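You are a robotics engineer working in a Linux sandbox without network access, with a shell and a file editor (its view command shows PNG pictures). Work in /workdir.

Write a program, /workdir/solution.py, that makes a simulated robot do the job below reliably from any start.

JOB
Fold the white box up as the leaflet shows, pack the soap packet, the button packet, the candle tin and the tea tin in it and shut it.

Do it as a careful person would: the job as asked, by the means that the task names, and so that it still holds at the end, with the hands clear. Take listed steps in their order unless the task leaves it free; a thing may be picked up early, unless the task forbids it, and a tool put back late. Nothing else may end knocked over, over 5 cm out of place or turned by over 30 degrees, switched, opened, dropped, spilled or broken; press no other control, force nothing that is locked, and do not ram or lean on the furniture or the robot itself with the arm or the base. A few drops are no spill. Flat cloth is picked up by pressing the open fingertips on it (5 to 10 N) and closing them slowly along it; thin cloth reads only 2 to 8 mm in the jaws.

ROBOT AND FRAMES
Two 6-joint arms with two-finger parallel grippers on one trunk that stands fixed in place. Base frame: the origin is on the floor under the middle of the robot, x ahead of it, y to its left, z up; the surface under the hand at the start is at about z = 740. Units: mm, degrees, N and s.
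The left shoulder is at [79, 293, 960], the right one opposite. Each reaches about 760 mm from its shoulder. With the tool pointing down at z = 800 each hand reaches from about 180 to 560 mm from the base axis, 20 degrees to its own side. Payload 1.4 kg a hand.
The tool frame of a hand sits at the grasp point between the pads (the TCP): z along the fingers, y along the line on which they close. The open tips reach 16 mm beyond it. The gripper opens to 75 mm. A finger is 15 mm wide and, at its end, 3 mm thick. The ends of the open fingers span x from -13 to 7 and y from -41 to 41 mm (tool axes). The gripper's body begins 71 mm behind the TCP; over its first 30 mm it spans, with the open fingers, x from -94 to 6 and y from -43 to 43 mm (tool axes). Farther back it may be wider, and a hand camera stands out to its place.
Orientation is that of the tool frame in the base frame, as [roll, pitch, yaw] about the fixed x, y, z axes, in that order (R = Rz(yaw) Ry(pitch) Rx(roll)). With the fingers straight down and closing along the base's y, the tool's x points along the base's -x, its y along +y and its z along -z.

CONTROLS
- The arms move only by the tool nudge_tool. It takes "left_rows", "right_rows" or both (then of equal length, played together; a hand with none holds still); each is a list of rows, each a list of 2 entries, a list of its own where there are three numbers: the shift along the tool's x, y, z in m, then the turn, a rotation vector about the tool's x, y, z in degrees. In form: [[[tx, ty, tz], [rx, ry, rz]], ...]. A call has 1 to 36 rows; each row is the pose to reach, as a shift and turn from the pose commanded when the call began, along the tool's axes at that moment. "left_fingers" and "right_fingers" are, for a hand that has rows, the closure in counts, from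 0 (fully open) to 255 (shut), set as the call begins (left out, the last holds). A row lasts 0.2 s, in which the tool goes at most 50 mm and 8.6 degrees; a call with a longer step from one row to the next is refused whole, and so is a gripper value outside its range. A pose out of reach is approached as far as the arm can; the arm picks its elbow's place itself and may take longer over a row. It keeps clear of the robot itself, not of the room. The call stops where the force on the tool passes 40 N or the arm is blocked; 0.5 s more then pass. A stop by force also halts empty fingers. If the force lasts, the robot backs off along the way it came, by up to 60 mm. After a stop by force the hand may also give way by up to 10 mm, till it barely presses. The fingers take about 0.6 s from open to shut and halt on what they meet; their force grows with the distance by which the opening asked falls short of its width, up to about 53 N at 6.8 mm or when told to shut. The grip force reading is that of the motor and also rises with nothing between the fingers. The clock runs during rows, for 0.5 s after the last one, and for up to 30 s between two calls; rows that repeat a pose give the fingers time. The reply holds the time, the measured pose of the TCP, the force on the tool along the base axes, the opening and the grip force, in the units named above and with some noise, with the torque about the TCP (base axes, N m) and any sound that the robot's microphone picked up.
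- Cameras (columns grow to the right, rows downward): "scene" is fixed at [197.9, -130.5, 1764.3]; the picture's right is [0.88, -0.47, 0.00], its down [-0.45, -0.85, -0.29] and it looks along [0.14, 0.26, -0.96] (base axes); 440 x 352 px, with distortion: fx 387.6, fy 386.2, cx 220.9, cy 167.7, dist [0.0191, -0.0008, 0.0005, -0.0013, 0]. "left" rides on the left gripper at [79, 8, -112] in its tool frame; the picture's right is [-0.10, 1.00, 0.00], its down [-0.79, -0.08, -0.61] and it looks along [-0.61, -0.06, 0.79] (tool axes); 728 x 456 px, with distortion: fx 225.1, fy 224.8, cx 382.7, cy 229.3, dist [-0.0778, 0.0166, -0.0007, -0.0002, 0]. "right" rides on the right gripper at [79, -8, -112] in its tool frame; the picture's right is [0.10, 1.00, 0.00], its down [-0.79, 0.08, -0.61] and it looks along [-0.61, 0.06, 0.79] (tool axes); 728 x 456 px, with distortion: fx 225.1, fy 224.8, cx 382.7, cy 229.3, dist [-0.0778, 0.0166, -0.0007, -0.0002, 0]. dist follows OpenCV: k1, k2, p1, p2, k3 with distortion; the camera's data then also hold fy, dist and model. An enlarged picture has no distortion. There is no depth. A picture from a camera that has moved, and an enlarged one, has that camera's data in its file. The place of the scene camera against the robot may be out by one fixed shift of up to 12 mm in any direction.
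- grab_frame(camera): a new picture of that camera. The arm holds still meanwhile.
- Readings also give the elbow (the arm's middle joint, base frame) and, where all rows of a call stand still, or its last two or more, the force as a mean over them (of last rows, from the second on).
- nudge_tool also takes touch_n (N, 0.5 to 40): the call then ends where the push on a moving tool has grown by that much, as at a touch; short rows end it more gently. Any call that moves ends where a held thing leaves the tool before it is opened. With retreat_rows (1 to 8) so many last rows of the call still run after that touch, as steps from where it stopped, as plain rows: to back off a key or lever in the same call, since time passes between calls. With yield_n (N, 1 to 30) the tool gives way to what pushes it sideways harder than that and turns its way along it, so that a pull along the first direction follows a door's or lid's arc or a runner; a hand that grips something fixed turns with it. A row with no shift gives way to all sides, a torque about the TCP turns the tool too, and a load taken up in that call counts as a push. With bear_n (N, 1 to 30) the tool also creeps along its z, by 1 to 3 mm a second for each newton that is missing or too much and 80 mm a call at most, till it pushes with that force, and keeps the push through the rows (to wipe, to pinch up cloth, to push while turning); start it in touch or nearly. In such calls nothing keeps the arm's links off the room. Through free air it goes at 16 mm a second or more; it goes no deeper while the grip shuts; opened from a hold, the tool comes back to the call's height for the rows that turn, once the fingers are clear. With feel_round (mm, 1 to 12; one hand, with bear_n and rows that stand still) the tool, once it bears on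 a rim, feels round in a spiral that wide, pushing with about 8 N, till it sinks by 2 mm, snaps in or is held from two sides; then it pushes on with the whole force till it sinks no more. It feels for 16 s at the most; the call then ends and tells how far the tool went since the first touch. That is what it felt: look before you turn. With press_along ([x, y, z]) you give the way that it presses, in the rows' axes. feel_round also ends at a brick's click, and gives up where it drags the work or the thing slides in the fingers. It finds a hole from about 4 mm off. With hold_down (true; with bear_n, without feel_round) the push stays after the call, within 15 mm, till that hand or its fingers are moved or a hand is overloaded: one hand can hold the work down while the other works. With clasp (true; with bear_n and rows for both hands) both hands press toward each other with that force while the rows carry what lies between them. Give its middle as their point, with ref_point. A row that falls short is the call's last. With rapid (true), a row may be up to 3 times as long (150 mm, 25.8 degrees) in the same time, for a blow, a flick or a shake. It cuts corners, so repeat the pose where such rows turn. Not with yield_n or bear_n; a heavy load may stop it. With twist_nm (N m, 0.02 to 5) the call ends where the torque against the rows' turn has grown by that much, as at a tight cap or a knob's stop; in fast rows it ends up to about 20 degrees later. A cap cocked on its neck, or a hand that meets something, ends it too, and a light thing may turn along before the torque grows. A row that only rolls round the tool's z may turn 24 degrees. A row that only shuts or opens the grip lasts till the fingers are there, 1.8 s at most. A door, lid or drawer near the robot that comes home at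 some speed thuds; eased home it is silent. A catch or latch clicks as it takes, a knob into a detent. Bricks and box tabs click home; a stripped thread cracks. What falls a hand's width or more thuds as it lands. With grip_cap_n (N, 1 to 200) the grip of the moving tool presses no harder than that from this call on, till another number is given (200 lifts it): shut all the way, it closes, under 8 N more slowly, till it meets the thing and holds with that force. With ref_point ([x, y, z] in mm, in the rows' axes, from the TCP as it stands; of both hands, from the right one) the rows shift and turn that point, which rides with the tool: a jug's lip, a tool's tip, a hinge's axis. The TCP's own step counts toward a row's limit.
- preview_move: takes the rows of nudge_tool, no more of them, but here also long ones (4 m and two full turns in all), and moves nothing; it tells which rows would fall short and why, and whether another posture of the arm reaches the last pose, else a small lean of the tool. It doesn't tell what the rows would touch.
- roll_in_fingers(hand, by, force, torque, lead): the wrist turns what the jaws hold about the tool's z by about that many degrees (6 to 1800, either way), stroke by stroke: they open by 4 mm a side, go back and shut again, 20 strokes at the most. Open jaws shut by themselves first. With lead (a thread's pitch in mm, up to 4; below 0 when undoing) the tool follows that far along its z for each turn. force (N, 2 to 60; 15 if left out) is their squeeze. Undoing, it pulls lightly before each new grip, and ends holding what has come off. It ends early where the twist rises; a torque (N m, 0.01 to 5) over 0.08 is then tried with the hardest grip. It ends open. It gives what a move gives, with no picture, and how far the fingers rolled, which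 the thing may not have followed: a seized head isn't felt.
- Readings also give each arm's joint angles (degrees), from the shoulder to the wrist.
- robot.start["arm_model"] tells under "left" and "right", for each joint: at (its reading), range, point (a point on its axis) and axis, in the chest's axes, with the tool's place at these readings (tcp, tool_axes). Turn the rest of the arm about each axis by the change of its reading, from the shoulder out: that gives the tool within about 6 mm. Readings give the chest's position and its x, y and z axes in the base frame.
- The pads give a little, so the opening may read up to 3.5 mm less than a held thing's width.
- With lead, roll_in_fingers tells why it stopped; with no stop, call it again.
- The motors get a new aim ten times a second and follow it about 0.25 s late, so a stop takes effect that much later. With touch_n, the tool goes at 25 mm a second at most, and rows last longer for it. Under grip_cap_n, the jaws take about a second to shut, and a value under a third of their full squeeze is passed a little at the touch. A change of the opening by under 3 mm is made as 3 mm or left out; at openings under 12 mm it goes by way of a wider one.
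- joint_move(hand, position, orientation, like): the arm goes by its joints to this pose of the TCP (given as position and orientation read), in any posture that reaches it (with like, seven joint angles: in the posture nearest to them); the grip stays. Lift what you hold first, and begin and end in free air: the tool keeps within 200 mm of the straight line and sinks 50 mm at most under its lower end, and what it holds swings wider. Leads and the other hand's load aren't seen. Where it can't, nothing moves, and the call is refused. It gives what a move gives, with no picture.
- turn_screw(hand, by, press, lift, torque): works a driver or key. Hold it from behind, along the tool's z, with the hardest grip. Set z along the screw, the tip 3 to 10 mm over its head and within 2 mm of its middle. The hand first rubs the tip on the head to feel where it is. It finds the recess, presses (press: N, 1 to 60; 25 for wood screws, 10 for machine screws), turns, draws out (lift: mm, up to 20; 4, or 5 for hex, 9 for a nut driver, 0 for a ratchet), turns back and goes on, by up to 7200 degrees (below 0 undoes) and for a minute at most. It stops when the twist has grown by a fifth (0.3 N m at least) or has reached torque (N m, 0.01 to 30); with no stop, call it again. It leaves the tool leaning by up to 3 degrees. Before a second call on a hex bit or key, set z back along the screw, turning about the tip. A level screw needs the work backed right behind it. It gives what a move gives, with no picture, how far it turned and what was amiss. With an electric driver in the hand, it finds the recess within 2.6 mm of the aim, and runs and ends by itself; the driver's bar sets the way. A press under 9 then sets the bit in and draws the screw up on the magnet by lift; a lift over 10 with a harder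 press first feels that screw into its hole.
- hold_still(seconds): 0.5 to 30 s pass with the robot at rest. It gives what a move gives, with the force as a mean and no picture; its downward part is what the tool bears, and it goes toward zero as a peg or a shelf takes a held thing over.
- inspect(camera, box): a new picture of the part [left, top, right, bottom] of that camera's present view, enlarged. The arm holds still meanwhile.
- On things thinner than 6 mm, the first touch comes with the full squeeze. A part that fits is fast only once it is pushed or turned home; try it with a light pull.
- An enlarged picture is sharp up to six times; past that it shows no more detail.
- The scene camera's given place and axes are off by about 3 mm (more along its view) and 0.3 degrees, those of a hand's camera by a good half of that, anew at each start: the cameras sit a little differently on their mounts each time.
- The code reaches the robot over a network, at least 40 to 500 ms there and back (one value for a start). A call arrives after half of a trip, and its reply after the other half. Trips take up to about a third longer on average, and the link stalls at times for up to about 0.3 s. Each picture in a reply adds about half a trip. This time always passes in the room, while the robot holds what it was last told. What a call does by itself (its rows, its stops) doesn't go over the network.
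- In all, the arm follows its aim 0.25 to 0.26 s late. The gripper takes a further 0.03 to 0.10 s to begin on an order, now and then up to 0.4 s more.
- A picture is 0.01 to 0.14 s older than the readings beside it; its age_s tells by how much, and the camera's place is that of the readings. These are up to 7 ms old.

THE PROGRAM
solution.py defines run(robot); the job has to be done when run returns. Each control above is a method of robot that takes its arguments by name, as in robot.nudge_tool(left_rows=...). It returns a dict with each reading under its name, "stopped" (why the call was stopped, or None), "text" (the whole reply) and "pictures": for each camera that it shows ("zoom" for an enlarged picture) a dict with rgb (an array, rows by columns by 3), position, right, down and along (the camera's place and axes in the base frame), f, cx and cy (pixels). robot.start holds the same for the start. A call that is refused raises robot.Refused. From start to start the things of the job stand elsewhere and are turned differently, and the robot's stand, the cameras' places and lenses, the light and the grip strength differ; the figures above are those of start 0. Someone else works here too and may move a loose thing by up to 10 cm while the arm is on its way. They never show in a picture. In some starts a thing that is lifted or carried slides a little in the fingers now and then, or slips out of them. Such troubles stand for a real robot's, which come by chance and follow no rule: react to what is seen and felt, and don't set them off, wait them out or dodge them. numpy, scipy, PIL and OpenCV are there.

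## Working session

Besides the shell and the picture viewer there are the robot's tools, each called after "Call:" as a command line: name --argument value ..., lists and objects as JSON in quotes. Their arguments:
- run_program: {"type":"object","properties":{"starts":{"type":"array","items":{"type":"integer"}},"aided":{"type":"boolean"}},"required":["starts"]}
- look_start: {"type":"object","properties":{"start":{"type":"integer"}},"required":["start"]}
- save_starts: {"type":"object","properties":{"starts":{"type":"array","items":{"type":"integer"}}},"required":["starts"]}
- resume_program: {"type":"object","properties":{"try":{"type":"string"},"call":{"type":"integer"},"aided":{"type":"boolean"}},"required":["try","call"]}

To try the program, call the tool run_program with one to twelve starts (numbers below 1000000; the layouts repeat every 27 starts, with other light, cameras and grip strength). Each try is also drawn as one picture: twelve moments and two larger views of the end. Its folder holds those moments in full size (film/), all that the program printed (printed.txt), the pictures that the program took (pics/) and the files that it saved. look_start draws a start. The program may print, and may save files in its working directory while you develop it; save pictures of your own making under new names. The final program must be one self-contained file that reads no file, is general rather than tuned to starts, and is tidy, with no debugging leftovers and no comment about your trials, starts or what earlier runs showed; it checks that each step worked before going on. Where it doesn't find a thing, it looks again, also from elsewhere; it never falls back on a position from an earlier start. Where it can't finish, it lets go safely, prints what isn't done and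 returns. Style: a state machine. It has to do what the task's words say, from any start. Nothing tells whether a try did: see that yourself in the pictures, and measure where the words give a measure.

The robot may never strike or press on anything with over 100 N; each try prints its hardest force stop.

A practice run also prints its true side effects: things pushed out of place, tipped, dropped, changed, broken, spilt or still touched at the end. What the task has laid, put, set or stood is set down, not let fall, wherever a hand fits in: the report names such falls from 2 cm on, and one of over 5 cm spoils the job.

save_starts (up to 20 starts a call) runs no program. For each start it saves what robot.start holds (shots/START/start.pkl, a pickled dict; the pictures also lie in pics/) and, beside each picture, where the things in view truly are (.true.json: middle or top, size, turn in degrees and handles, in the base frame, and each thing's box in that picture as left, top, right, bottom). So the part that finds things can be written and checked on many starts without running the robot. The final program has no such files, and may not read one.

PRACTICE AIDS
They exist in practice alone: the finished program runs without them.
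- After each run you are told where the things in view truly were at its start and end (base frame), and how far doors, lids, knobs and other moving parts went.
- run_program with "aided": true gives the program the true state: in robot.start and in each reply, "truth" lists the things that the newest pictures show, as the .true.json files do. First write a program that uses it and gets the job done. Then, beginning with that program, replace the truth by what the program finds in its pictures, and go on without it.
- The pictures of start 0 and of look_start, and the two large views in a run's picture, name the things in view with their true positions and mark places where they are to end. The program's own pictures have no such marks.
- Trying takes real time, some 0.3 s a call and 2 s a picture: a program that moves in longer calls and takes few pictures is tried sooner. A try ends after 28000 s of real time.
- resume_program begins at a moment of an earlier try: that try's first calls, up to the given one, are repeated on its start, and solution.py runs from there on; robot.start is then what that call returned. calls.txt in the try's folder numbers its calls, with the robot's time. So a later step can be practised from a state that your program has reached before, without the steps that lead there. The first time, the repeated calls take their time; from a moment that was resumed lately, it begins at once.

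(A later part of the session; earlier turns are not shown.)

Call:
run_program --starts '[28,32,41,29,30,39]' --aided true

```text
start 28: the program ran to its end; ended at 527 s after 459 calls; force stops 0; side effects: none; picture: runs/060_start28/film.png
truly, at the start (base frame, mm): white box middle [459.0, -25.0, 741.0], turned 140.0 degrees; soap packet middle [450.0, 264.0, 749.0], turned -66.0 degrees; white box inside top [458.0, -26.0, 743.0], turned 140.0 degrees; button packet middle [474.0, -300.0, 749.0], turned -106.0 degrees; candle tin middle [302.0, 283.0, 750.0], turned 88.0 degrees; tea tin middle [233.0, -318.0, 750.0], turned -123.0 degrees; white box lid middle [344.0, -163.0, 741.0], turned to -0.0 degrees (shut 90.0, open 0.0); white box lid flap middle [290.0, -227.0, 741.0], turned to 0.0 degrees (shut 90.0, open 0.0); white box right front ear middle [428.0, 125.0, 741.0], turned to -0.0 degrees (shut 90.0, open 0.0); white box left lid wing middle [426.0, -236.0, 741.0], turned to 0.0 degrees (shut 90.0, open 0.0); white box back wall middle [400.0, -96.0, 741.0], turned to -0.0 degrees (shut 90.0, open 0.0); white box right side middle [367.0, 52.0, 741.0], turned to 0.0 degrees (shut 90.0, open 0.0); white box right lid wing middle [258.0, -95.0, 741.0], turned to 0.0 degrees (shut 90.0, open 0.0); white box left back ear middle [492.0, -173.0, 741.0], turned to 0.0 degrees (shut 90.0, open 0.0); white box right back ear middle [308.0, -19.0, 741.0], turned to 0.0 degrees (shut 90.0, open 0.0); white box front wall middle [519.0, 46.0, 741.0], turned to -0.0 degrees (shut 90.0, open 0.0)
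truly, at the end (base frame, mm): white box middle [344.0, -1.0, 742.0], turned -97.0 degrees; soap packet middle [493.0, 309.0, 749.0], turned -1.0 degrees; white box inside top [345.0, -1.0, 743.0], turned -97.0 degrees; button packet middle [490.0, -335.0, 749.0], turned 180.0 degrees; candle tin middle [303.0, 344.0, 750.0], turned 91.0 degrees; tea tin middle [233.0, -318.0, 750.0], turned -123.0 degrees; white box left side middle [355.0, 99.0, 765.0], turned to 81.0 degrees (shut 90.0, open 0.0); white box right side middle [332.0, -101.0, 765.0], turned to 80.6 degrees (shut 90.0, open 0.0); white box right back ear middle [424.0, -112.0, 765.0], turned to -1.2 degrees (shut 90.0, open 0.0); white box left back ear middle [447.0, 88.0, 765.0], turned to -1.0 degrees (shut 90.0, open 0.0); white box left front ear middle [261.0, 110.0, 765.0], turned to -0.9 degrees (shut 90.0, open 0.0); white box right front ear middle [238.0, -90.0, 765.0], turned to -1.2 degrees (shut 90.0, open 0.0); white box back wall middle [436.0, -12.0, 742.0], turned to 0.0 degrees (shut 90.0, open 0.0); white box front wall middle [252.0, 10.0, 742.0], turned to 0.0 degrees (shut 90.0, open 0.0); white box right lid wing middle [513.0, -131.0, 742.0], turned to 0.1 degrees (shut 90.0, open 0.0); white box wall top middle [225.0, 13.0, 742.0], turned to -0.0 degrees (shut 90.0, open 0.0)
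truly, parts that move: white box lid turns from 90 (shut) to 0 (open) degrees: -0 at the start, -0 to -0 on the way, -0 at the end; white box lid flap turns from 90 (shut) to 0 (open) degrees: 0 at the start, 0 to 0 on the way, 0 at the end; white box right front ear turns from 90 (shut) to 0 (open) degrees: -0 at the start, -2.9 to -0 on the way, -1.2 at the end; white box left lid wing turns from 90 (shut) to 0 (open) degrees: 0 at the start, 0 to 0.1 on the way, 0.1 at the end; white box back wall turns from 90 (shut) to 0 (open) degrees: -0 at the start, -0 to -0 on the way, 0 at the end; white box right side turns from 90 (shut) to 0 (open) degrees: 0 at the start, 0 to 135.8 on the way, 80.6 at the end; white box right lid wing turns from 90 (shut) to 0 (open) degrees: 0 at the start, 0 to 0.1 on the way, 0.1 at the end; white box left back ear turns from 90 (shut) to 0 (open) degrees: 0 at the start, -4.7 to 0.1 on the way, -1 at the end
Trouble while trying to fold the sides up: could not bring the box to where its walls can be folded in 10 tries
Not done: fold the sides up; fold the ears in; fold the front wall and roll the inner wall in; press the tabs home; fold the lid's wings; fold the lid's flap; raise the lid; pack the things; shut the box

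start 32: the program ran to its end; ended at 783 s after 708 calls; force stops 0; side effects: none; picture: runs/060_start32/film.png
truly, at the start (base frame, mm): white box middle [295.0, 42.0, 741.0], turned -114.0 degrees; soap packet middle [247.0, 273.0, 749.0], turned 107.0 degrees; white box inside top [296.0, 41.0, 743.0], turned -114.0 degrees; button packet middle [423.0, -248.0, 749.0], turned -139.0 degrees; candle tin middle [342.0, 274.0, 750.0], turned -120.0 degrees; tea tin middle [255.0, -196.0, 750.0], turned -161.0 degrees; white box right back ear middle [329.0, -106.0, 741.0], turned to 0.0 degrees (shut 90.0, open 0.0); white box right side middle [245.0, -68.0, 741.0], turned to 0.0 degrees (shut 90.0, open 0.0); white box back wall middle [379.0, 3.0, 741.0], turned to -0.0 degrees (shut 90.0, open 0.0); white box right lid wing middle [416.0, -134.0, 741.0], turned to 0.0 degrees (shut 90.0, open 0.0); white box left side middle [345.0, 151.0, 741.0], turned to 0.0 degrees (shut 90.0, open 0.0); white box left front ear middle [258.0, 190.0, 741.0], turned to -0.0 degrees (shut 90.0, open 0.0); white box lid middle [459.0, -33.0, 741.0], turned to -0.0 degrees (shut 90.0, open 0.0); white box left back ear middle [428.0, 113.0, 741.0], turned to 0.0 degrees (shut 90.0, open 0.0); white box right front ear middle [159.0, -28.0, 741.0], turned to -0.0 degrees (shut 90.0, open 0.0); white box front wall middle [210.0, 80.0, 741.0], turned to -0.0 degrees (shut 90.0, open 0.0)
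truly, at the end (base frame, mm): white box middle [336.0, 6.0, 742.0], turned 0.0 degrees; soap packet middle [279.0, 354.0, 749.0], turned -180.0 degrees; white box inside top [336.0, 7.0, 743.0], turned 0.0 degrees; button packet middle [443.0, -250.0, 749.0], turned -180.0 degrees; candle tin middle [379.0, 344.0, 750.0], turned -114.0 degrees; tea tin middle [279.0, -315.0, 750.0], turned 175.0 degrees; white box wall top middle [337.0, -90.0, 783.0], turned to 49.2 degrees (shut 90.0, open 0.0); white box inner wall middle [337.0, -66.0, 792.0], turned to 63.2 degrees (shut 90.0, open 0.0); white box left back ear middle [263.0, 71.0, 768.0], turned to 89.3 degrees (shut 90.0, open 0.0); white box right back ear middle [409.0, 70.0, 768.0], turned to 94.5 degrees (shut 90.0, open 0.0); white box front wall middle [337.0, -77.0, 761.0], turned to 54.7 degrees (shut 90.0, open 0.0); white box back wall middle [336.0, 98.0, 742.0], turned to 0.0 degrees (shut 90.0, open 0.0); white box left front ear middle [267.0, -63.0, 768.0], turned to 84.0 degrees (shut 90.0, open 0.0); white box right front ear middle [407.0, -62.0, 768.0], turned to 85.7 degrees (shut 90.0, open 0.0); white box left side middle [237.0, 5.0, 765.0], turned to 84.1 degrees (shut 90.0, open 0.0); white box right side middle [435.0, 6.0, 765.0], turned to 83.7 degrees (shut 90.0, open 0.0)
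truly, parts that move: white box right back ear turns from 90 (shut) to 0 (open) degrees: 0 at the start, -3.3 to 161.2 on the way, 94.5 at the end; white box right side turns from 90 (shut) to 0 (open) degrees: 0 at the start, 0 to 136.1 on the way, 83.7 at the end; white box back wall turns from 90 (shut) to 0 (open) degrees: -0 at the start, -1.7 to 0.2 on the way, 0 at the end; white box right lid wing turns from 90 (shut) to 0 (open) degrees: 0 at the start, 0 to 0.1 on the way, 0 at the end; white box left side turns from 90 (shut) to 0 (open) degrees: 0 at the start, 0 to 135.2 on the way, 84.1 at the end; white box left front ear turns from 90 (shut) to 0 (open) degrees: -0 at the start, -1.8 to 146.8 on the way, 84 at the end; white box lid turns from 90 (shut) to 0 (open) degrees: -0 at the start, -0 to 0.1 on the way, 0.1 at the end; white box left back ear turns from 90 (shut) to 0 (open) degrees: 0 at the start, -1.8 to 158.9 on the way, 89.3 at the end
Trouble while trying to fold the front wall and roll the inner wall in: could not roll the inner wall in in 4 tries
Not done: fold the front wall and roll the inner wall in; press the tabs home; fold the lid's wings; fold the lid's flap; raise the lid; pack the things; shut the box

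start 41: the program ran to its end; ended at 553 s after 582 calls; force stops 0; side effects: flat box front is still touched; flat box inner is still touched; flat box flap is still touched; picture: runs/060_start41/film.png
truly, at the start (base frame, mm): white box middle [404.0, 59.0, 741.0], turned -112.0 degrees; soap packet middle [585.0, 285.0, 749.0], turned -16.0 degrees; white box inside top [406.0, 58.0, 743.0], turned -112.0 degrees; button packet middle [385.0, -161.0, 749.0], turned -69.0 degrees; candle tin middle [394.0, 429.0, 750.0], turned 135.0 degrees; tea tin middle [418.0, -257.0, 750.0], turned -58.0 degrees; white box right side middle [359.0, -53.0, 741.0], turned to 0.0 degrees (shut 90.0, open 0.0); white box right front ear middle [271.0, -17.0, 741.0], turned to -0.0 degrees (shut 90.0, open 0.0); white box right back ear middle [444.0, -87.0, 741.0], turned to 0.0 degrees (shut 90.0, open 0.0); white box front wall middle [319.0, 94.0, 741.0], turned to -0.0 degrees (shut 90.0, open 0.0); white box wall top middle [294.0, 104.0, 741.0], turned to -0.0 degrees (shut 90.0, open 0.0); white box back wall middle [490.0, 24.0, 741.0], turned to -0.0 degrees (shut 90.0, open 0.0); white box inner wall middle [269.0, 114.0, 741.0], turned to -0.0 degrees (shut 90.0, open 0.0); white box right lid wing middle [532.0, -112.0, 741.0], turned to 0.0 degrees (shut 90.0, open 0.0); white box lid middle [571.0, -10.0, 741.0], turned to -0.0 degrees (shut 90.0, open 0.0); white box left side middle [450.0, 170.0, 741.0], turned to 0.0 degrees (shut 90.0, open 0.0)
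truly, at the end (base frame, mm): white box middle [336.0, -146.0, 875.0], turned 0.0 degrees; soap packet middle [585.0, 285.0, 749.0], turned -16.0 degrees; white box inside top [336.0, -144.0, 877.0], turned 0.0 degrees; button packet middle [337.0, -321.0, 749.0], turned 0.0 degrees; tea tin middle [418.0, -257.0, 750.0], turned -58.0 degrees; white box inner wall middle [335.0, -207.0, 912.0], turned to 77.8 degrees (shut 90.0, open 0.0); white box front wall middle [335.0, -223.0, 886.0], turned to 77.0 degrees (shut 90.0, open 0.0); white box lid flap middle [337.0, 116.0, 894.0], turned to -0.7 degrees (shut 90.0, open 0.0); white box wall top middle [334.0, -231.0, 911.0], turned to 41.0 degrees (shut 90.0, open 0.0); white box right front ear middle [404.0, -216.0, 891.0], turned to 88.1 degrees (shut 90.0, open 0.0); white box left front ear middle [266.0, -215.0, 888.0], turned to 88.1 degrees (shut 90.0, open 0.0); white box lid middle [337.0, 33.0, 891.0], turned to 0.0 degrees (shut 90.0, open 0.0); white box right side middle [433.0, -150.0, 900.0], turned to 86.8 degrees (shut 90.0, open 0.0); white box left side middle [237.0, -149.0, 897.0], turned to 86.8 degrees (shut 90.0, open 0.0); white box right back ear middle [407.0, -86.0, 912.0], turned to 91.7 degrees (shut 90.0, open 0.0); white box left back ear middle [264.0, -85.0, 909.0], turned to 90.4 degrees (shut 90.0, open 0.0)
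truly, parts that move: white box right side turns from 90 (shut) to 0 (open) degrees: 0 at the start, 0 to 134.2 on the way, 86.8 at the end; white box right front ear turns from 90 (shut) to 0 (open) degrees: -0 at the start, -0.1 to 150.6 on the way, 88.1 at the end; white box right back ear turns from 90 (shut) to 0 (open) degrees: 0 at the start, -0.1 to 159.5 on the way, 91.7 at the end; white box front wall turns from 90 (shut) to 0 (open) degrees: -0 at the start, -0 to 96.7 on the way, 77 at the end; white box wall top turns from 90 (shut) to 0 (open) degrees: -0 at the start, -0.1 to 82.6 on the way, 41 at the end; white box back wall turns from 90 (shut) to 0 (open) degrees: -0 at the start, -10.3 to 0.1 on the way, -3.1 at the end; white box inner wall turns from 90 (shut) to 0 (open) degrees: -0 at the start, -0 to 110.5 on the way, 77.8 at the end; white box right lid wing turns from 90 (shut) to 0 (open) degrees: 0 at the start, 0 to 0 on the way, 0 at the end
Trouble while trying to fold the front wall and roll the inner wall in: stopped in row 1 (right hand): the held thing left the tool; the commanded pose is now the measured one
Trouble while trying to fold the front wall and roll the inner wall in: stopped in row 3 (right hand): the held thing left the tool; the commanded pose is now the measured one
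Trouble while trying to fold the front wall and roll the inner wall in: the box is not as expected
halted at front

start 29: the program ran to its end; ended at 1053 s after 1092 calls; force stops 0; side effects: none; picture: runs/060_start29/film.png
truly, at the start (base frame, mm): white box middle [314.0, 90.0, 741.0], turned -78.0 degrees; soap packet middle [271.0, 307.0, 749.0], turned 179.0 degrees; white box inside top [315.0, 90.0, 743.0], turned -78.0 degrees; button packet middle [337.0, -285.0, 749.0], turned -77.0 degrees; candle tin middle [464.0, 344.0, 750.0], turned 150.0 degrees; tea tin middle [338.0, -122.0, 750.0], turned 165.0 degrees; white box right front ear middle [246.0, -48.0, 741.0], turned to -0.0 degrees (shut 90.0, open 0.0); white box right side middle [339.0, -28.0, 741.0], turned to 0.0 degrees (shut 90.0, open 0.0); white box left back ear middle [378.0, 226.0, 741.0], turned to 0.0 degrees (shut 90.0, open 0.0); white box front wall middle [223.0, 70.0, 741.0], turned to -0.0 degrees (shut 90.0, open 0.0); white box wall top middle [197.0, 64.0, 741.0], turned to -0.0 degrees (shut 90.0, open 0.0); white box left lid wing middle [469.0, 235.0, 741.0], turned to 0.0 degrees (shut 90.0, open 0.0); white box left side middle [288.0, 207.0, 741.0], turned to 0.0 degrees (shut 90.0, open 0.0); white box inner wall middle [171.0, 59.0, 741.0], turned to -0.0 degrees (shut 90.0, open 0.0); white box right back ear middle [429.0, -8.0, 741.0], turned to 0.0 degrees (shut 90.0, open 0.0); white box back wall middle [404.0, 109.0, 741.0], turned to -0.0 degrees (shut 90.0, open 0.0)
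truly, at the end (base frame, mm): white box middle [328.0, -51.0, 741.0], turned 0.0 degrees; white box wall top middle [328.0, -117.0, 789.0], turned to 80.2 degrees (shut 90.0, open 0.0); white box lid flap middle [328.0, -108.0, 783.0], turned to 90.8 degrees (shut 90.0, open 0.0); white box front wall middle [328.0, -120.0, 765.0], turned to 89.5 degrees (shut 90.0, open 0.0); white box inner wall middle [328.0, -113.0, 767.0], turned to 98.8 degrees (shut 90.0, open 0.0); white box left front ear middle [260.0, -117.0, 766.0], turned to 89.6 degrees (shut 90.0, open 0.0); white box lid middle [328.0, -43.0, 795.0], turned to 87.0 degrees (shut 90.0, open 0.0); orange t-shirt middle [432.0, -481.0, 766.0], its own corners (two of the hem, then the upper outer ends) [[451.0, -481.0, 741.0], [395.0, -442.0, 741.0], [360.0, -419.0, 745.0], [522.0, -519.0, 741.0]], the middle of its top edge [382.0, -377.0, 741.0], 24% lying open; white box left lid wing middle [236.0, -48.0, 778.0], turned to 89.3 degrees (shut 90.0, open 0.0); white box right side middle [425.0, -51.0, 765.0], turned to 89.7 degrees (shut 90.0, open 0.0); white box left side middle [231.0, -51.0, 765.0], turned to 88.7 degrees (shut 90.0, open 0.0); white box back wall middle [328.0, 20.0, 765.0], turned to 86.8 degrees (shut 90.0, open 0.0); white box left back ear middle [258.0, 15.0, 766.0], turned to 89.3 degrees (shut 90.0, open 0.0)
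truly, parts that move: white box right front ear turns from 90 (shut) to 0 (open) degrees: -0 at the start, -1.6 to 152.1 on the way, 89.6 at the end; white box right side turns from 90 (shut) to 0 (open) degrees: 0 at the start, 0 to 135.1 on the way, 89.7 at the end; white box left back ear turns from 90 (shut) to 0 (open) degrees: 0 at the start, -1 to 159.4 on the way, 89.3 at the end; white box front wall turns from 90 (shut) to 0 (open) degrees: -0 at the start, -0 to 94.2 on the way, 89.5 at the end; white box wall top turns from 90 (shut) to 0 (open) degrees: -0 at the start, -0 to 97.4 on the way, 80.2 at the end; white box left lid wing turns from 90 (shut) to 0 (open) degrees: 0 at the start, 0 to 152.5 on the way, 89.3 at the end; white box left side turns from 90 (shut) to 0 (open) degrees: 0 at the start, 0 to 134.7 on the way, 88.7 at the end; white box inner wall turns from 90 (shut) to 0 (open) degrees: -0 at the start, -0 to 111 on the way, 98.8 at the end
Trouble while trying to press the tabs home: right hand would fall short: row 13, 14, 15, 16 (row 13: the arm would meet the other arm; short by 6.0 mm and 5.0 degrees; no clear posture reaches the last pose from here; it does with the tool turned by [1.0, 15.0, 1.0] degrees about the base axes)
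Trouble while trying to pack the things: the soap packet has moved
The box is folded, packed and shut.

start 30: the program ran to its end; ended at 1093 s after 1073 calls; force stops 0; side effects: none; picture: runs/060_start30/film.png
truly, at the start (base frame, mm): white box middle [405.0, -31.0, 741.0], turned -71.0 degrees; soap packet middle [383.0, 262.0, 749.0], turned -10.0 degrees; white box inside top [406.0, -30.0, 743.0], turned -71.0 degrees; button packet middle [306.0, -269.0, 749.0], turned -108.0 degrees; candle tin middle [476.0, 281.0, 750.0], turned 125.0 degrees; tea tin middle [456.0, -268.0, 750.0], turned 164.0 degrees; white box right front ear middle [355.0, -175.0, 741.0], turned to -0.0 degrees (shut 90.0, open 0.0); white box left side middle [365.0, 83.0, 741.0], turned to 0.0 degrees (shut 90.0, open 0.0); white box left front ear middle [275.0, 51.0, 741.0], turned to -0.0 degrees (shut 90.0, open 0.0); white box right side middle [445.0, -144.0, 741.0], turned to 0.0 degrees (shut 90.0, open 0.0); white box left back ear middle [452.0, 113.0, 741.0], turned to 0.0 degrees (shut 90.0, open 0.0); white box front wall middle [317.0, -61.0, 741.0], turned to -0.0 degrees (shut 90.0, open 0.0); white box wall top middle [292.0, -70.0, 741.0], turned to -0.0 degrees (shut 90.0, open 0.0); white box inner wall middle [267.0, -79.0, 741.0], turned to -0.0 degrees (shut 90.0, open 0.0); white box right back ear middle [531.0, -113.0, 741.0], turned to 0.0 degrees (shut 90.0, open 0.0); white box back wall middle [492.0, 0.0, 741.0], turned to -0.0 degrees (shut 90.0, open 0.0)
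truly, at the end (base frame, mm): white box middle [321.0, -56.0, 741.0], turned -1.0 degrees; white box inside top [321.0, -54.0, 743.0], turned -1.0 degrees; white box wall top middle [320.0, -122.0, 789.0], turned to 81.0 degrees (shut 90.0, open 0.0); white box front wall middle [320.0, -125.0, 765.0], turned to 89.5 degrees (shut 90.0, open 0.0); white box inner wall middle [320.0, -118.0, 766.0], turned to 98.9 degrees (shut 90.0, open 0.0); white box left front ear middle [253.0, -121.0, 765.0], turned to 89.6 degrees (shut 90.0, open 0.0); white box lid middle [321.0, -51.0, 786.0], turned to 92.7 degrees (shut 90.0, open 0.0); white box right side middle [418.0, -57.0, 765.0], turned to 89.4 degrees (shut 90.0, open 0.0); white box left lid wing middle [229.0, -52.0, 768.0], turned to 89.5 degrees (shut 90.0, open 0.0); white box left side middle [224.0, -55.0, 765.0], turned to 89.4 degrees (shut 90.0, open 0.0); white box back wall middle [322.0, 13.0, 765.0], turned to 89.6 degrees (shut 90.0, open 0.0); white box left back ear middle [251.0, 11.0, 765.0], turned to 90.0 degrees (shut 90.0, open 0.0); orange t-shirt middle [481.0, -581.0, 766.0], its own corners (two of the hem, then the upper outer ends) [[501.0, -581.0, 741.0], [445.0, -543.0, 741.0], [410.0, -519.0, 745.0], [572.0, -619.0, 741.0]], the middle of its top edge [432.0, -477.0, 741.0], 24% lying open
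truly, parts that move: white box right front ear turns from 90 (shut) to 0 (open) degrees: -0 at the start, -1.1 to 146.8 on the way, 89.6 at the end; white box left side turns from 90 (shut) to 0 (open) degrees: 0 at the start, 0 to 134.3 on the way, 89.4 at the end; white box left front ear turns from 90 (shut) to 0 (open) degrees: -0 at the start, -0.3 to 151.6 on the way, 89.6 at the end; white box right side turns from 90 (shut) to 0 (open) degrees: 0 at the start, 0 to 134.8 on the way, 89.4 at the end; white box left back ear turns from 90 (shut) to 0 (open) degrees: 0 at the start, -0.3 to 160 on the way, 90 at the end; white box front wall turns from 90 (shut) to 0 (open) degrees: -0 at the start, -0 to 94 on the way, 89.5 at the end; white box wall top turns from 90 (shut) to 0 (open) degrees: -0 at the start, -0 to 97.5 on the way, 81 at the end; white box inner wall turns from 90 (shut) to 0 (open) degrees: -0 at the start, -0 to 112 on the way, 98.9 at the end
Trouble while trying to press the tabs home: right hand would fall short: row 13, 14, 15, 16 (row 13: the arm would meet the other arm; short by 6.0 mm and 5.0 degrees; no clear posture reaches the last pose from here; it does with the tool turned by [11.0, 11.0, 0.0] degrees about the base axes)
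The box is folded, packed and shut.

start 39: the program ran to its end; ended at 716 s after 769 calls; force stops 0; side effects: none; picture: runs/060_start39/film.png
truly, at the start (base frame, mm): white box middle [409.0, 58.0, 741.0], turned -81.0 degrees; soap packet middle [463.0, 287.0, 749.0], turned 23.0 degrees; white box inside top [410.0, 58.0, 743.0], turned -81.0 degrees; button packet middle [571.0, -102.0, 749.0], turned -170.0 degrees; candle tin middle [335.0, 251.0, 750.0], turned -169.0 degrees; tea tin middle [451.0, -159.0, 750.0], turned 64.0 degrees; white box right front ear middle [334.0, -76.0, 741.0], turned to -0.0 degrees (shut 90.0, open 0.0); white box left front ear middle [296.0, 161.0, 741.0], turned to -0.0 degrees (shut 90.0, open 0.0); white box left side middle [390.0, 176.0, 741.0], turned to 0.0 degrees (shut 90.0, open 0.0); white box right side middle [428.0, -61.0, 741.0], turned to 0.0 degrees (shut 90.0, open 0.0); white box left back ear middle [481.0, 191.0, 741.0], turned to 0.0 degrees (shut 90.0, open 0.0); white box wall top middle [290.0, 39.0, 741.0], turned to -0.0 degrees (shut 90.0, open 0.0); white box front wall middle [317.0, 43.0, 741.0], turned to -0.0 degrees (shut 90.0, open 0.0); white box inner wall middle [264.0, 35.0, 741.0], turned to -0.0 degrees (shut 90.0, open 0.0); white box right back ear middle [519.0, -46.0, 741.0], turned to 0.0 degrees (shut 90.0, open 0.0); white box back wall middle [500.0, 73.0, 741.0], turned to -0.0 degrees (shut 90.0, open 0.0)
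truly, at the end (base frame, mm): white box middle [340.0, 1.0, 742.0], turned 0.0 degrees; soap packet middle [429.0, 340.0, 749.0], turned 1.0 degrees; white box inside top [340.0, 3.0, 743.0], turned 0.0 degrees; button packet middle [511.0, -243.0, 749.0], turned -179.0 degrees; candle tin middle [330.0, 343.0, 750.0], turned -170.0 degrees; tea tin middle [430.0, -304.0, 750.0], turned 51.0 degrees; white box inner wall middle [341.0, -118.0, 783.0], turned to 18.3 degrees (shut 90.0, open 0.0); white box wall top middle [341.0, -115.0, 757.0], turned to 51.8 degrees (shut 90.0, open 0.0); white box left back ear middle [265.0, 66.0, 769.0], turned to 90.0 degrees (shut 90.0, open 0.0); white box right back ear middle [415.0, 67.0, 770.0], turned to 91.1 degrees (shut 90.0, open 0.0); white box back wall middle [339.0, 94.0, 742.0], turned to 0.0 degrees (shut 90.0, open 0.0); white box front wall middle [341.0, -91.0, 747.0], turned to 14.6 degrees (shut 90.0, open 0.0); white box right front ear middle [414.0, -70.0, 770.0], turned to 78.6 degrees (shut 90.0, open 0.0); white box left front ear middle [269.0, -67.0, 770.0], turned to 86.7 degrees (shut 90.0, open 0.0); white box left side middle [240.0, 0.0, 765.0], turned to 79.9 degrees (shut 90.0, open 0.0); white box right side middle [442.0, 2.0, 765.0], turned to 78.3 degrees (shut 90.0, open 0.0)
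truly, parts that move: white box right front ear turns from 90 (shut) to 0 (open) degrees: -0 at the start, -0 to 149 on the way, 78.6 at the end; white box left front ear turns from 90 (shut) to 0 (open) degrees: -0 at the start, -1.2 to 150.9 on the way, 86.7 at the end; white box left side turns from 90 (shut) to 0 (open) degrees: 0 at the start, 0 to 134.9 on the way, 79.9 at the end; white box right side turns from 90 (shut) to 0 (open) degrees: 0 at the start, 0 to 132.2 on the way, 78.3 at the end; white box left back ear turns from 90 (shut) to 0 (open) degrees: 0 at the start, -1.2 to 156.8 on the way, 90 at the end; white box wall top turns from 90 (shut) to 0 (open) degrees: -0 at the start, -0 to 96.4 on the way, 51.8 at the end; white box front wall turns from 90 (shut) to 0 (open) degrees: -0 at the start, -0.1 to 94.5 on the way, 14.6 at the end; white box inner wall turns from 90 (shut) to 0 (open) degrees: -0 at the start, -0 to 36.4 on the way, 18.3 at the end
Trouble while trying to fold the sides up: the soap packet has moved
Trouble while trying to fold the front wall and roll the inner wall in: the side wall is not between the fingers
Trouble while trying to fold the front wall and roll the inner wall in: could not roll the inner wall in in 4 tries
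Not done: fold the front wall and roll the inner wall in; press the tabs home; fold the lid's wings; fold the lid's flap; raise the lid; pack the things; shut the box
```

```bash
cd /workdir; cat tools/lg.sh tools/fn.sh; ls runs | tail -8; cut -c1-170 runs/060_start28/log.txt | grep -v "locate\|^.*pick\|put "
```

```text
#!/bin/bash
# lg.sh RUN [from] : step log;  fine moves with tools/fn.sh RUN from to
grep -v '^\[[0-9]*\] [A-Z]* t ' /workdir/runs/$1*/log.txt | awk -F'[][]' -v a=${2:-0} '$2>=a' | cut -c1-${W:-160}
#!/bin/bash
awk -F'[][]' -v a=$2 -v b=$3 '$2>=a && $2<=b' /workdir/runs/$1*/fine.txt | sed 's/  */ /g; s/\[ /[/g; s/ \]/]/g' | cut -c1-${W:-170}
058_start108
059_start108
060_start28
060_start29
060_start30
060_start32
060_start39
060_start41
[0] SURVEY t 0
[28] table 167.0 675.0 box [457.8 -22.9] -129.8 ([459.0, -25.0], 230.0) [[449.0, 267.0], [473.0, -299.0], [300.0, 286.0], [232.0, -318.0]] [(array([ 0.2,  1.2,  0. , -0.4
[28] SIDES t 0
[32]     look 0.94 (458,-23,-130) err(-1,2,0) 
[61] SIDES t 74
[65]     look 0.94 (458,-23,-130) err(-1,2,0) 
[94] SIDES t 114
[98]     look 0.94 (458,-23,-130) err(-1,2,0) 
[127] SIDES t 151
[131]     look 0.94 (458,-23,-130) err(-1,2,0) 
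[145]   drag   (434,8,252) 
[145] SIDES t 172
[149]     look 0.07 (408,26,-90) err(-26,18,18) 
[149]     lookF 0.96 (433,10,-108) err(-1,2,0) 
[163]   drag   (417,22,267) 
[163] SIDES t 193
[167]     look 0.09 (389,42,-75) err(-28,20,18) 
[167]     lookF 0.96 (416,24,-93) err(-1,2,-0) 
[181]   drag   (407,28,-84) 
[181] SIDES t 213
[185]     look 0.10 (355,10,-59) err(-52,-18,25) 
[185]     lookF 0.96 (405,30,-83) err(-2,2,1) 
[199]   drag   (393,32,-68) 
[199] SIDES t 233
[203]     look 0.10 (346,3,-43) err(-47,-29,25) 
[203]     lookF 0.98 (392,34,-68) err(-1,2,-0) 
[217]   drag   (383,26,-55) 
[217] SIDES t 253
[221]     look 0.09 (377,8,-39) err(-6,-18,16) 
[221]     lookF 0.98 (381,28,-55) err(-2,2,-0) 
[235]   drag   (374,20,-46) 
[235] SIDES t 272
[239]     look 0.13 (377,8,-33) err(3,-12,13) 
[239]     lookF 0.98 (373,22,-46) err(-1,2,-0) 
[253]   drag   (365,14,-36) 
[253] SIDES t 292
[257]     look 0.12 (369,6,-25) err(4,-8,11) 
[257]     lookF 0.97 (363,15,-36) err(-2,1,0) 
[271]   drag   (355,5,-22) 
[271] SIDES t 311
[275]     look 0.09 (366,-12,-5) err(11,-17,17) 
[275]     lookF 0.96 (354,6,-22) err(-1,1,0) 
[289]   drag   (349,1,-10) 
[289] SIDES t 330
[293]     look 0.94 (347,3,-10) err(-2,2,-0) 
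[307]   drag   (344,-1,-7) 
[307] SIDES t 348
[311]     look 0.93 (342,1,-7) err(-2,2,0) 
[329]   pry left left side  (344,0,-7) LS=8
[329] SIDES t 377
[333]     look 0.95 (342,2,-7) err(-2,2,0) LS=8/8
[373]     swing  138.0 (344,0,-7) LBE=-4 LFE=-4 LS=136
[376]   fold left left side  (344,0,-7) LBE=-1 LFE=-1 LS=81
[378] SIDES t 432
[382]     look 0.90 (342,1,-7) err(-2,1,0) LS=81/81
[400]   pry right right side  (344,-1,-7) RS=7
[400] SIDES t 462
[404]     look 0.92 (342,0,-7) err(-2,1,0) RS=7/7
[444]     swing  138.0 (344,-1,-7) RBE=-2 RFE=-2 RS=136
[447]   fold right right side  (344,-1,-7) RS=81
[449] SIDES t 517
[453]     look 0.86 (342,1,-7) err(-2,2,0) RS=80/81
[453] FAILURE could not bring the box to where its walls can be folded in 10 tries
```

```bash
cd /workdir; for s in 32 41 39; do echo "== $s"; awk '/FRONT/{f=1} f' runs/060_start$s/log.txt | cut -c1-190; done
```

```text
== 32
[463] FRONT t 0
[467]     look 0.83 (334,3,-2) err(-5,0,0) 
[481]   shift right  (343,1,89) RS=81
[481] FRONT t 549
[485]     look 0.85 (339,1,89) err(-4,-0,0) 
[505]     slip_under left  (335,7,90) front=2 LS=80
[525]     swing  93.0 (335,7,90) front=82 inner=7 LFE=88 RFE=88 RS=78 rim=8
[534]   raise_front   (335,7,90) front=54 inner=2 LFE=84 LS=76 rim=30
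[534] FRONT t 610
[538]     look 0.83 (331,7,90) err(-4,-0,-0) front=53/54 rim=30/30 inner=4/2 RFE=77/87
[580]   roll_inner_wall   (335,7,90) inner=62 LS=83 RFE=86 RS=83 rim=50
[580] FRONT t 654
[584]     look 0.65 (332,6,90) err(-3,-1,-0) front=55/54 rim=51/50 inner=62/62 LS=80/83 RS=79/83 RFE=77/86
[584]     lookF 0.65 (332,6,90) err(-3,-1,-0) front=55/54 rim=51/50 inner=62/62 LS=80/83 RS=79/83 RFE=77/86
[588]     look 0.72 (331,6,90) err(-4,-1,-0) front=55/54 rim=50/50 inner=63/62 RS=78/83 RFE=77/86
[622]   roll_inner_wall   (336,7,90) 
[622] FRONT t 698
[626]     look 0.74 (332,6,90) err(-4,-1,0) front=55/55 rim=51/49 inner=63/63 RFE=77/86
[660]   roll_inner_wall   (336,6,90) 
[660] FRONT t 736
[664]     look 0.75 (332,6,90) err(-4,-0,0) front=55/55 rim=51/49 inner=63/63 RFE=77/86
[698]   roll_inner_wall   (336,6,90) inner=63
[698] FRONT t 774
[702]     look 0.75 (332,5,90) err(-4,-1,0) front=55/55 rim=51/49 inner=63/63 LFE=88/84 RFE=77/86
[702] FAILURE could not roll the inner wall in in 4 tries
== 41
[341] FRONT t 0
[345]     look 0.84 (355,-5,-1) err(-5,-2,0) 
[359]   shift right  (350,0,89) RS=80
[359] FRONT t 359
[363]     look 0.85 (345,-3,89) err(-5,-3,0) 
[383]     slip_under left  (342,6,90) front=2 LS=81
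[403]     swing  94.0 (342,7,90) front=81 inner=6 LFE=87 LS=78 RFE=88 rim=8
[412]   raise_front   (342,7,90) front=53 inner=2 LFE=84 LS=75 RFE=86 rim=28
[412] FRONT t 411
[416]     look 0.80 (338,4,90) err(-4,-3,-0) front=53/53 rim=31/28 inner=1/2
[450]   roll_inner_wall   (342,6,90) inner=24 LS=81
[450] FRONT t 442
[454]     look 0.75 (338,3,90) err(-4,-3,-0) front=53/54 rim=49/29 inner=4/24
[488]   roll_inner_wall   (342,6,90) inner=62 rim=42
[488] FRONT t 475
[492]     look 0.72 (338,3,90) err(-4,-3,0) front=54/54 rim=48/42 inner=58/62
[516]   roll_inner_wall  FAILED stopped in row 1 (right hand): the held thing left the tool; the commanded pose is now the measured one (342,6,90) front=88 inner=91 LFE=89 LS=85 RFE=89 RS=85
[516] FAILURE stopped in row 1 (right hand): the held thing left the tool; the commanded pose is now the measured one
[526] FRONT t 505
[530]     look 0.72 (335,8,90) err(-4,-4,-0) front=51/54 rim=51/42 inner=59/62
[554]   roll_inner_wall  FAILED stopped in row 3 (right hand): the held thing left the tool; the commanded pose is now the measured one (339,11,90) inner=93 rim=51
[554] FAILURE stopped in row 3 (right hand): the held thing left the tool; the commanded pose is now the measured one
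[564] FRONT t 536
[568]     look 0.03 (316,29,92) err(-24,119,3) front=6/85 rim=0/44 inner=3/85 back=-0/-10 lid=0/-5 RS=79/86
[568]     lookF 0.05 (433,123,73) err(93,213,-16) front=-1/85 rim=-0/44 inner=-6/85 back=-0/-10 lid=0/-5 RS=79/86
[572]     look 0.01 (310,4,93) err(-20,72,3) front=42/85 rim=0/44 inner=-0/88 RS=79/86
[572]     lookF 0.07 (489,112,91) err(159,180,1) front=0/85 rim=-0/44 inner=-3/88 RS=79/86
[576]     look 0.05 (316,16,92) err(-20,156,3) front=0/84 rim=0/41 inner=-3/89 lid=0/-12 LS=81/87 RS=79/87
[576]     lookF 0.02 (260,32,117) err(-76,172,28) front=2/84 rim=-0/41 inner=-0/89 lid=0/-12 LS=81/87 RS=79/87
[576] FAILURE the box is not as expected
[582] FRONT t 553
== 39
[440] FRONT t 0
[444]     look 0.80 (349,6,3) err(-8,-1,-1) 
[452]   shift right FAILED the side wall is not between the fingers (357,7,4) 
[452] FAILURE the side wall is not between the fingers
[460] FRONT t 440
[464]     look 0.85 (351,1,3) err(-7,-1,-1) 
[478]   shift right  (348,-4,90) 
[478] FRONT t 459
[482]     look 0.87 (340,-5,89) err(-8,-1,-1) 
[502]     slip_under left  (340,3,90) front=2 LS=80
[522]     swing  95.5 (340,4,90) front=83 inner=7 RFE=88 rim=8
[531]   raise_front   (340,4,90) front=52 inner=2 LS=78 RFE=86 rim=29
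[531] FRONT t 512
[535]     look 0.84 (333,2,90) err(-7,-2,-0) front=52/52 rim=32/29 inner=2/2
[573]   roll_inner_wall   (340,3,90) inner=18 LS=80 rim=52
[573] FRONT t 546
[577]     look 0.77 (333,1,90) err(-7,-2,-0) front=53/53 rim=52/52 inner=19/18
[611]   roll_inner_wall   (340,1,90) 
[611] FRONT t 576
[615]     look 0.77 (334,-0,90) err(-6,-1,-0) front=53/53 rim=52/52 inner=20/18
[649]   roll_inner_wall   (340,0,90) 
[649] FRONT t 606
[653]     look 0.71 (334,-1,90) err(-6,-1,-0) front=59/53 rim=48/52 inner=16/18
[685]   roll_inner_wall   (340,2,90) front=15 RFE=79
[685] FRONT t 638
[689]     look 0.74 (334,-0,90) err(-6,-2,-0) front=15/15 rim=52/52 inner=15/18
[713]     swing  95.5 (340,1,90) 
[722]   raise_front   (340,1,90) 
[722] FRONT t 673
[726]     look 0.84 (333,0,90) err(-7,-1,-0) front=14/15 rim=53/52 inner=19/18
[750]     swing  95.1 (340,1,90) 
[759]   raise_front   (340,1,90) 
[759] FRONT t 709
[763]     look 0.72 (333,-0,90) err(-7,-1,-0) front=32/15 rim=46/52 inner=-8/18
[763] FAILURE could not roll the inner wall in in 4 tries
```

```bash
cd /workdir; echo 32; tools/fn.sh 060_start32 538 622; echo 41; tools/fn.sh 060_start41 416 516
```

```text
32
[540] go (335, 7, 90) | r [-174.1 -0.5 108.4] F [0.4 0.1 -0.6] g46 
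[542] go (335, 7, 90) | l [26. 22.2 14.6] F [-1.7 0.2 -1.9] g0 
[544] go (335, 7, 90) | l [25.9 26.2 2.4] F [-2.3 0.1 -3.5] g0 
[546] go (335, 7, 90) | l [28.5 25.8 -0.6] F [-0.6 0.2 -15.7] g0 
[548] go (335, 7, 90) | r [-151.7 -1.1 64.9] F [0.9 0.2 -1.8] g46 
[550] go (335, 7, 90) inner=5 rim=39 front=92 LFE=100 RFE=99 | r [-41.8 0.6 77.4] F [2.1 0.3 -1.9] g46 
[552] go (335, 7, 90) rim=50 inner=8 front=93 LS=79 LFE=105 RFE=105 RS=79 | r [-35.9 0.7 69.3] F [1.6 0.1 -4.2] g46 
[554] go (335, 7, 90) rim=57 inner=13 LFE=108 LS=81 RFE=108 RS=81 | r [-33. 0.2 61.9] F [1.3 0.2 -7.3] g46 
[556] go (335, 7, 90) rim=66 inner=14 front=92 LFE=110 RFE=110 LS=83 RS=83 | r [-31.8 0.2 56.5] F [0.8 0. -9.4] g46 
[558] go (335, 7, 90) rim=67 inner=18 LS=84 RS=84 | r [-32.5 0.3 53.3] F [0.3 -0.1 -12.7] g47 
[560] go (335, 7, 90) rim=86 front=91 LFE=102 RFE=105 LS=91 RS=92 | r [-34.1 0.7 42.1] F [-2.1 -0. -10.9] g47 
[562] go (335, 7, 90) inner=21 | r [-34. 0.9 40.8] F [0.4 -0.4 -16.3] g47 
[564] go (335, 7, 90) rim=82 inner=30 LFE=94 RFE=103 LS=88 | r [-34.5 0.3 39.5] F [0.1 -0.5 -11.5] g36 
[566] go (335, 7, 90) rim=81 inner=36 RFE=101 | r [-34.4 -0.4 36.7] F [1.4 -0.4 -14.1] g35 
[568] go (335, 7, 90) inner=53 front=88 rim=95 LFE=90 RFE=90 LS=90 RS=90 | r [-38.4 -0. 4.8] F [-1.2 0.2 -2.9] g34 
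[570] go (335, 7, 90) front=90 inner=110 rim=70 LS=88 RS=88 | r [-65.9 1.2 5.3] F [-0.6 -0.1 2.9] g8 
[572] go (335, 7, 90) | r [-66.7 0.3 2.6] F [0.1 0.2 -15.4] g8 
[574] go (335, 7, 90) | r [-65.9 -0.6 4.8] F [0.2 0.2 -0.5] g8 
[576] go (335, 7, 90) inner=108 | r [-67.7 1.6 9.3] F [0. -0.1 1.5] g75 
[578] go (335, 7, 90) | r [-81.7 2.2 96.2] F [0.1 -0.1 1.8] g75 
[580] lift (335, 7, 90) inner=62 rim=50 front=54 LS=83 LFE=84 RFE=86 RS=83 | l [26.4 26. 69.5] F [0.4 -0.2 0.6] g0 
[590] go (335, 7, 90) | r [-95.3 -0.4 92.7] F [0.6 0.1 -0.3] g75 
[592] go (335, 7, 90) | l [23.7 25. 15.] F [-1. 0.3 -1.] g0 
[594] go (335, 7, 90) | l [25.9 26.5 2.4] F [-1.6 0.1 -2.5] g0 
[596] go (335, 7, 90) | l [27.9 26.9 -0.5] F [-0.3 0.2 -15.4] g0 
[598] go (335, 7, 90) | r [-71.5 -1.2 48.7] F [0.5 0.4 -0.8] g75 
[600] go (335, 7, 90) rim=45 inner=58 front=82 LFE=88 LS=82 RFE=96 | r [-75.5 1.8 30.6] F [3. -0.1 1.1] g75 
[602] go (336, 7, 90) front=91 LFE=95 | r [-70.2 1.8 36.] F [2. -0.3 -0.2] g46 
[604] go (336, 7, 90) front=89 LFE=93 RFE=93 | r [-28.4 1.8 53.6] F [3.5 0.3 -2.1] g46 
[606] go (336, 7, 90) inner=74 rim=44 LFE=92 RFE=92 LS=84 | r [-23.8 1.5 37.5] F [2.5 0. -4.] g46 
[608] go (336, 7, 90) inner=90 front=88 rim=57 LFE=89 RFE=89 LS=86 RS=86 | r [-38.8 1.7 21.5] F [-1.2 -0. -3.4] g32 
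[610] go (336, 7, 90) inner=88 rim=62 | r [-38. 0.5 7.4] F [-1.1 0.2 -1.] g32 
[612] go (336, 7, 90) front=90 inner=111 rim=69 LS=88 RS=88 | r [-66.1 0.7 6.3] F [-0.2 0.2 2.4] g9 
[614] go (336, 7, 90) | r [-65.8 1. 3.9] F [-0.2 0.3 -15.6] g8 
[616] go (336, 7, 90) | r [-65. -0.2 6.1] F [0.3 0.2 -0.5] g8 
[618] go (336, 7, 90) front=55 inner=63 rim=49 LFE=84 RFE=86 LS=84 RS=84 | r [-65.6 1.3 11.2] F [-0.3 -0.1 1.3] g75 
[620] go (336, 7, 90) | r [-80. 2.9 95.6] F [-0.2 -0.4 2.] g75 
[622] lift (336, 7, 90) | l [25.5 27.5 69.] F [0.9 -0.2 1.2] g0 
41
[418] go (342, 7, 90) | r [-176. -0.4 108.6] F [0.7 -0. -1.5] g46 
[420] go (342, 7, 90) | l [25.5 22.6 14.5] F [-1.1 0.3 -1.3] g0 
[422] go (342, 6, 90) | l [26.4 26.3 2.3] F [-2. 0.1 -3.2] g0 
[424] go (342, 6, 90) | l [28.4 26.6 -0.6] F [-0.5 0.1 -15.6] g0 
[426] go (342, 6, 90) | r [-153. -1. 64.5] F [0.9 0.2 -2.1] g46 
[428] go (342, 6, 90) inner=4 rim=38 front=92 RFE=98 LFE=100 | r [-40. 0.1 78.2] F [1.5 0.3 -1.8] g46 
[430] go (342, 6, 90) inner=11 rim=43 RFE=99 LFE=103 | r [-34.8 0.2 72.1] F [2.6 -0. -5.7] g46 
[432] go (342, 6, 90) rim=55 RFE=105 LS=79 LFE=107 RS=81 | r [-30.5 -0.9 63.5] F [1.1 -0. -7.] g47 
[434] go (342, 6, 90) rim=56 inner=20 RFE=106 LS=81 LFE=109 RS=82 | r [-28.8 -0.6 57.9] F [1.2 -0.2 -9.8] g46 
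[436] go (342, 6, 90) rim=51 inner=34 LS=82 | r [-29.1 -0.4 53.3] F [0.2 0. -12.2] g47 
[438] go (342, 6, 90) inner=41 LS=84 RS=83 | r [-29.8 -0.6 49.2] F [-0.9 -0. -14.3] g47 
[440] go (342, 6, 90) inner=44 | r [-29.3 -0.2 47.6] F [0.8 -0.3 -16.8] g47 
[442] go (342, 6, 90) rim=48 inner=51 RFE=104 LFE=107 LS=85 RS=84 | r [-30.4 -0.1 45.2] F [-1. -0.3 -19.] g47 
[444] go (342, 6, 90) rim=52 inner=44 RFE=100 LFE=102 | r [-51.9 -0.8 43.] F [-0.5 -0.5 -1.6] g46 
[446] go (342, 6, 90) rim=47 inner=38 front=91 RFE=96 LFE=93 RS=82 | r [-53.2 -0.5 48.9] F [-0.5 -0.2 -0.1] g75 
[448] go (342, 6, 90) inner=24 rim=29 LS=81 front=54 LFE=84 RFE=86 RS=80 | r [-77.6 2.4 97.3] F [-0.7 -0.4 1.3] g75 
[450] lift (342, 6, 90) | l [24.9 26.6 69.] F [1.3 -0.2 1.5] g0 
[456] go (342, 6, 90) | r [-158. -1.6 116.] F [0.1 0.1 -0.7] g46 
[458] go (342, 6, 90) | l [25.4 22.6 13.2] F [-0.3 0.2 -0.6] g0 
[460] go (342, 6, 90) | l [26. 25.6 2.2] F [-1.5 0.2 -2.8] g0 
[462] go (342, 6, 90) | l [27.7 26.3 -1.2] F [0.4 0.2 -14.8] g0 
[464] go (342, 6, 90) | r [-136.1 -2.2 71.7] F [0.4 0.2 -1.5] g46 
[466] go (342, 6, 90) inner=27 rim=35 front=85 RFE=88 LFE=88 | r [-38.1 0.1 76.] F [1.3 0.1 -1.6] g46 
[468] go (342, 6, 90) inner=35 rim=40 front=86 RFE=90 LFE=90 | r [-31.6 0.1 66.] F [1.4 0.1 -3.6] g46 
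[470] go (342, 6, 90) rim=48 inner=45 front=88 RFE=93 LFE=93 RS=82 | r [-27.9 -0.2 53.] F [0.2 0.2 -4.8] g46 
[472] go (342, 6, 90) rim=54 inner=56 front=91 RFE=95 LFE=95 LS=85 RS=85 | r [-27.3 -0.6 39.8] F [-0.9 0. -6.] g46 
[474] go (342, 6, 90) inner=64 rim=72 front=88 RFE=91 LFE=91 LS=87 RS=87 | r [-35.1 -0.9 25.9] F [-1.5 -0.1 -5.1] g34 
[476] go (342, 6, 90) rim=82 RFE=90 LFE=90 LS=88 RS=88 | r [-33. -0.7 14.5] F [-1.2 -0.2 -4.1] g34 
[478] go (342, 6, 90) inner=110 front=90 rim=70 | r [-62.8 -0.3 13.3] F [-0.4 -0.2 -0.9] g9 
[480] go (342, 6, 90) | r [-63.9 -0.3 10.9] F [0.3 0.1 -19.] g9 
[482] go (342, 6, 90) | r [-62.4 -0. 13.4] F [0.3 -0. -0.8] g9 
[484] go (342, 6, 90) inner=62 front=54 rim=42 RFE=86 LFE=84 LS=81 RS=80 | r [-60.5 0.7 20.7] F [-0.5 -0.1 0.2] g74 
[486] go (342, 6, 90) | r [-77.7 3.5 98.1] F [-0.4 -0.5 0.9] g74 
[488] lift (342, 6, 90) | l [25.4 24.2 67.6] F [1.7 0. 2.] g0 
[494] go (342, 6, 90) | r [-96. -0.8 92.1] F [0.9 0.1 -0.4] g74 
[496] go (342, 6, 90) | l [25.7 22.5 13.1] F [-0.7 0.4 -0.4] g0 
[498] go (342, 5, 90) | l [25.1 26. 2.1] F [-1.3 0.2 -2.5] g0 
[500] go (342, 5, 90) | l [27.5 26.4 -0.8] F [0.1 0.2 -14.9] g0 
[502] go (342, 5, 90) | r [-71.1 -2.1 49.5] F [0.7 0.3 -1.] g74 
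[504] go (342, 5, 90) inner=58 rim=38 front=83 LFE=88 RFE=97 | r [-73.9 2.3 31.] F [1.8 0. 1.3] g75 
[506] go (342, 6, 90) rim=35 inner=57 front=91 LFE=95 RFE=95 RS=81 | r [-68.1 1.5 37.2] F [1.7 -0.3 -0.1] g46 
[508] go (342, 6, 90) | r [-26.2 1.1 55.2] F [4. 0.3 -2.6] g46 
[510] go (342, 6, 90) inner=78 rim=28 LFE=93 RFE=93 | r [-21.2 0.6 44.] F [3.5 -0. -6.6] g46 
[512] go (342, 6, 90) inner=86 RS=82 | r [-20.2 0.4 36.1] F [3.9 -0.2 -9.8] g46 
[514] go (342, 6, 90) inner=100 rim=29 front=88 LFE=89 RFE=89 LS=83 RS=83 | r [-32.6 0.8 31.5] F [-1. -0.3 -7.4] g35 
[516] go (342, 6, 90) inner=91 rim=48 LS=85 RS=85 | r [-33.2 -0.7 25.3] F [0. 0. 0.] g35 
```

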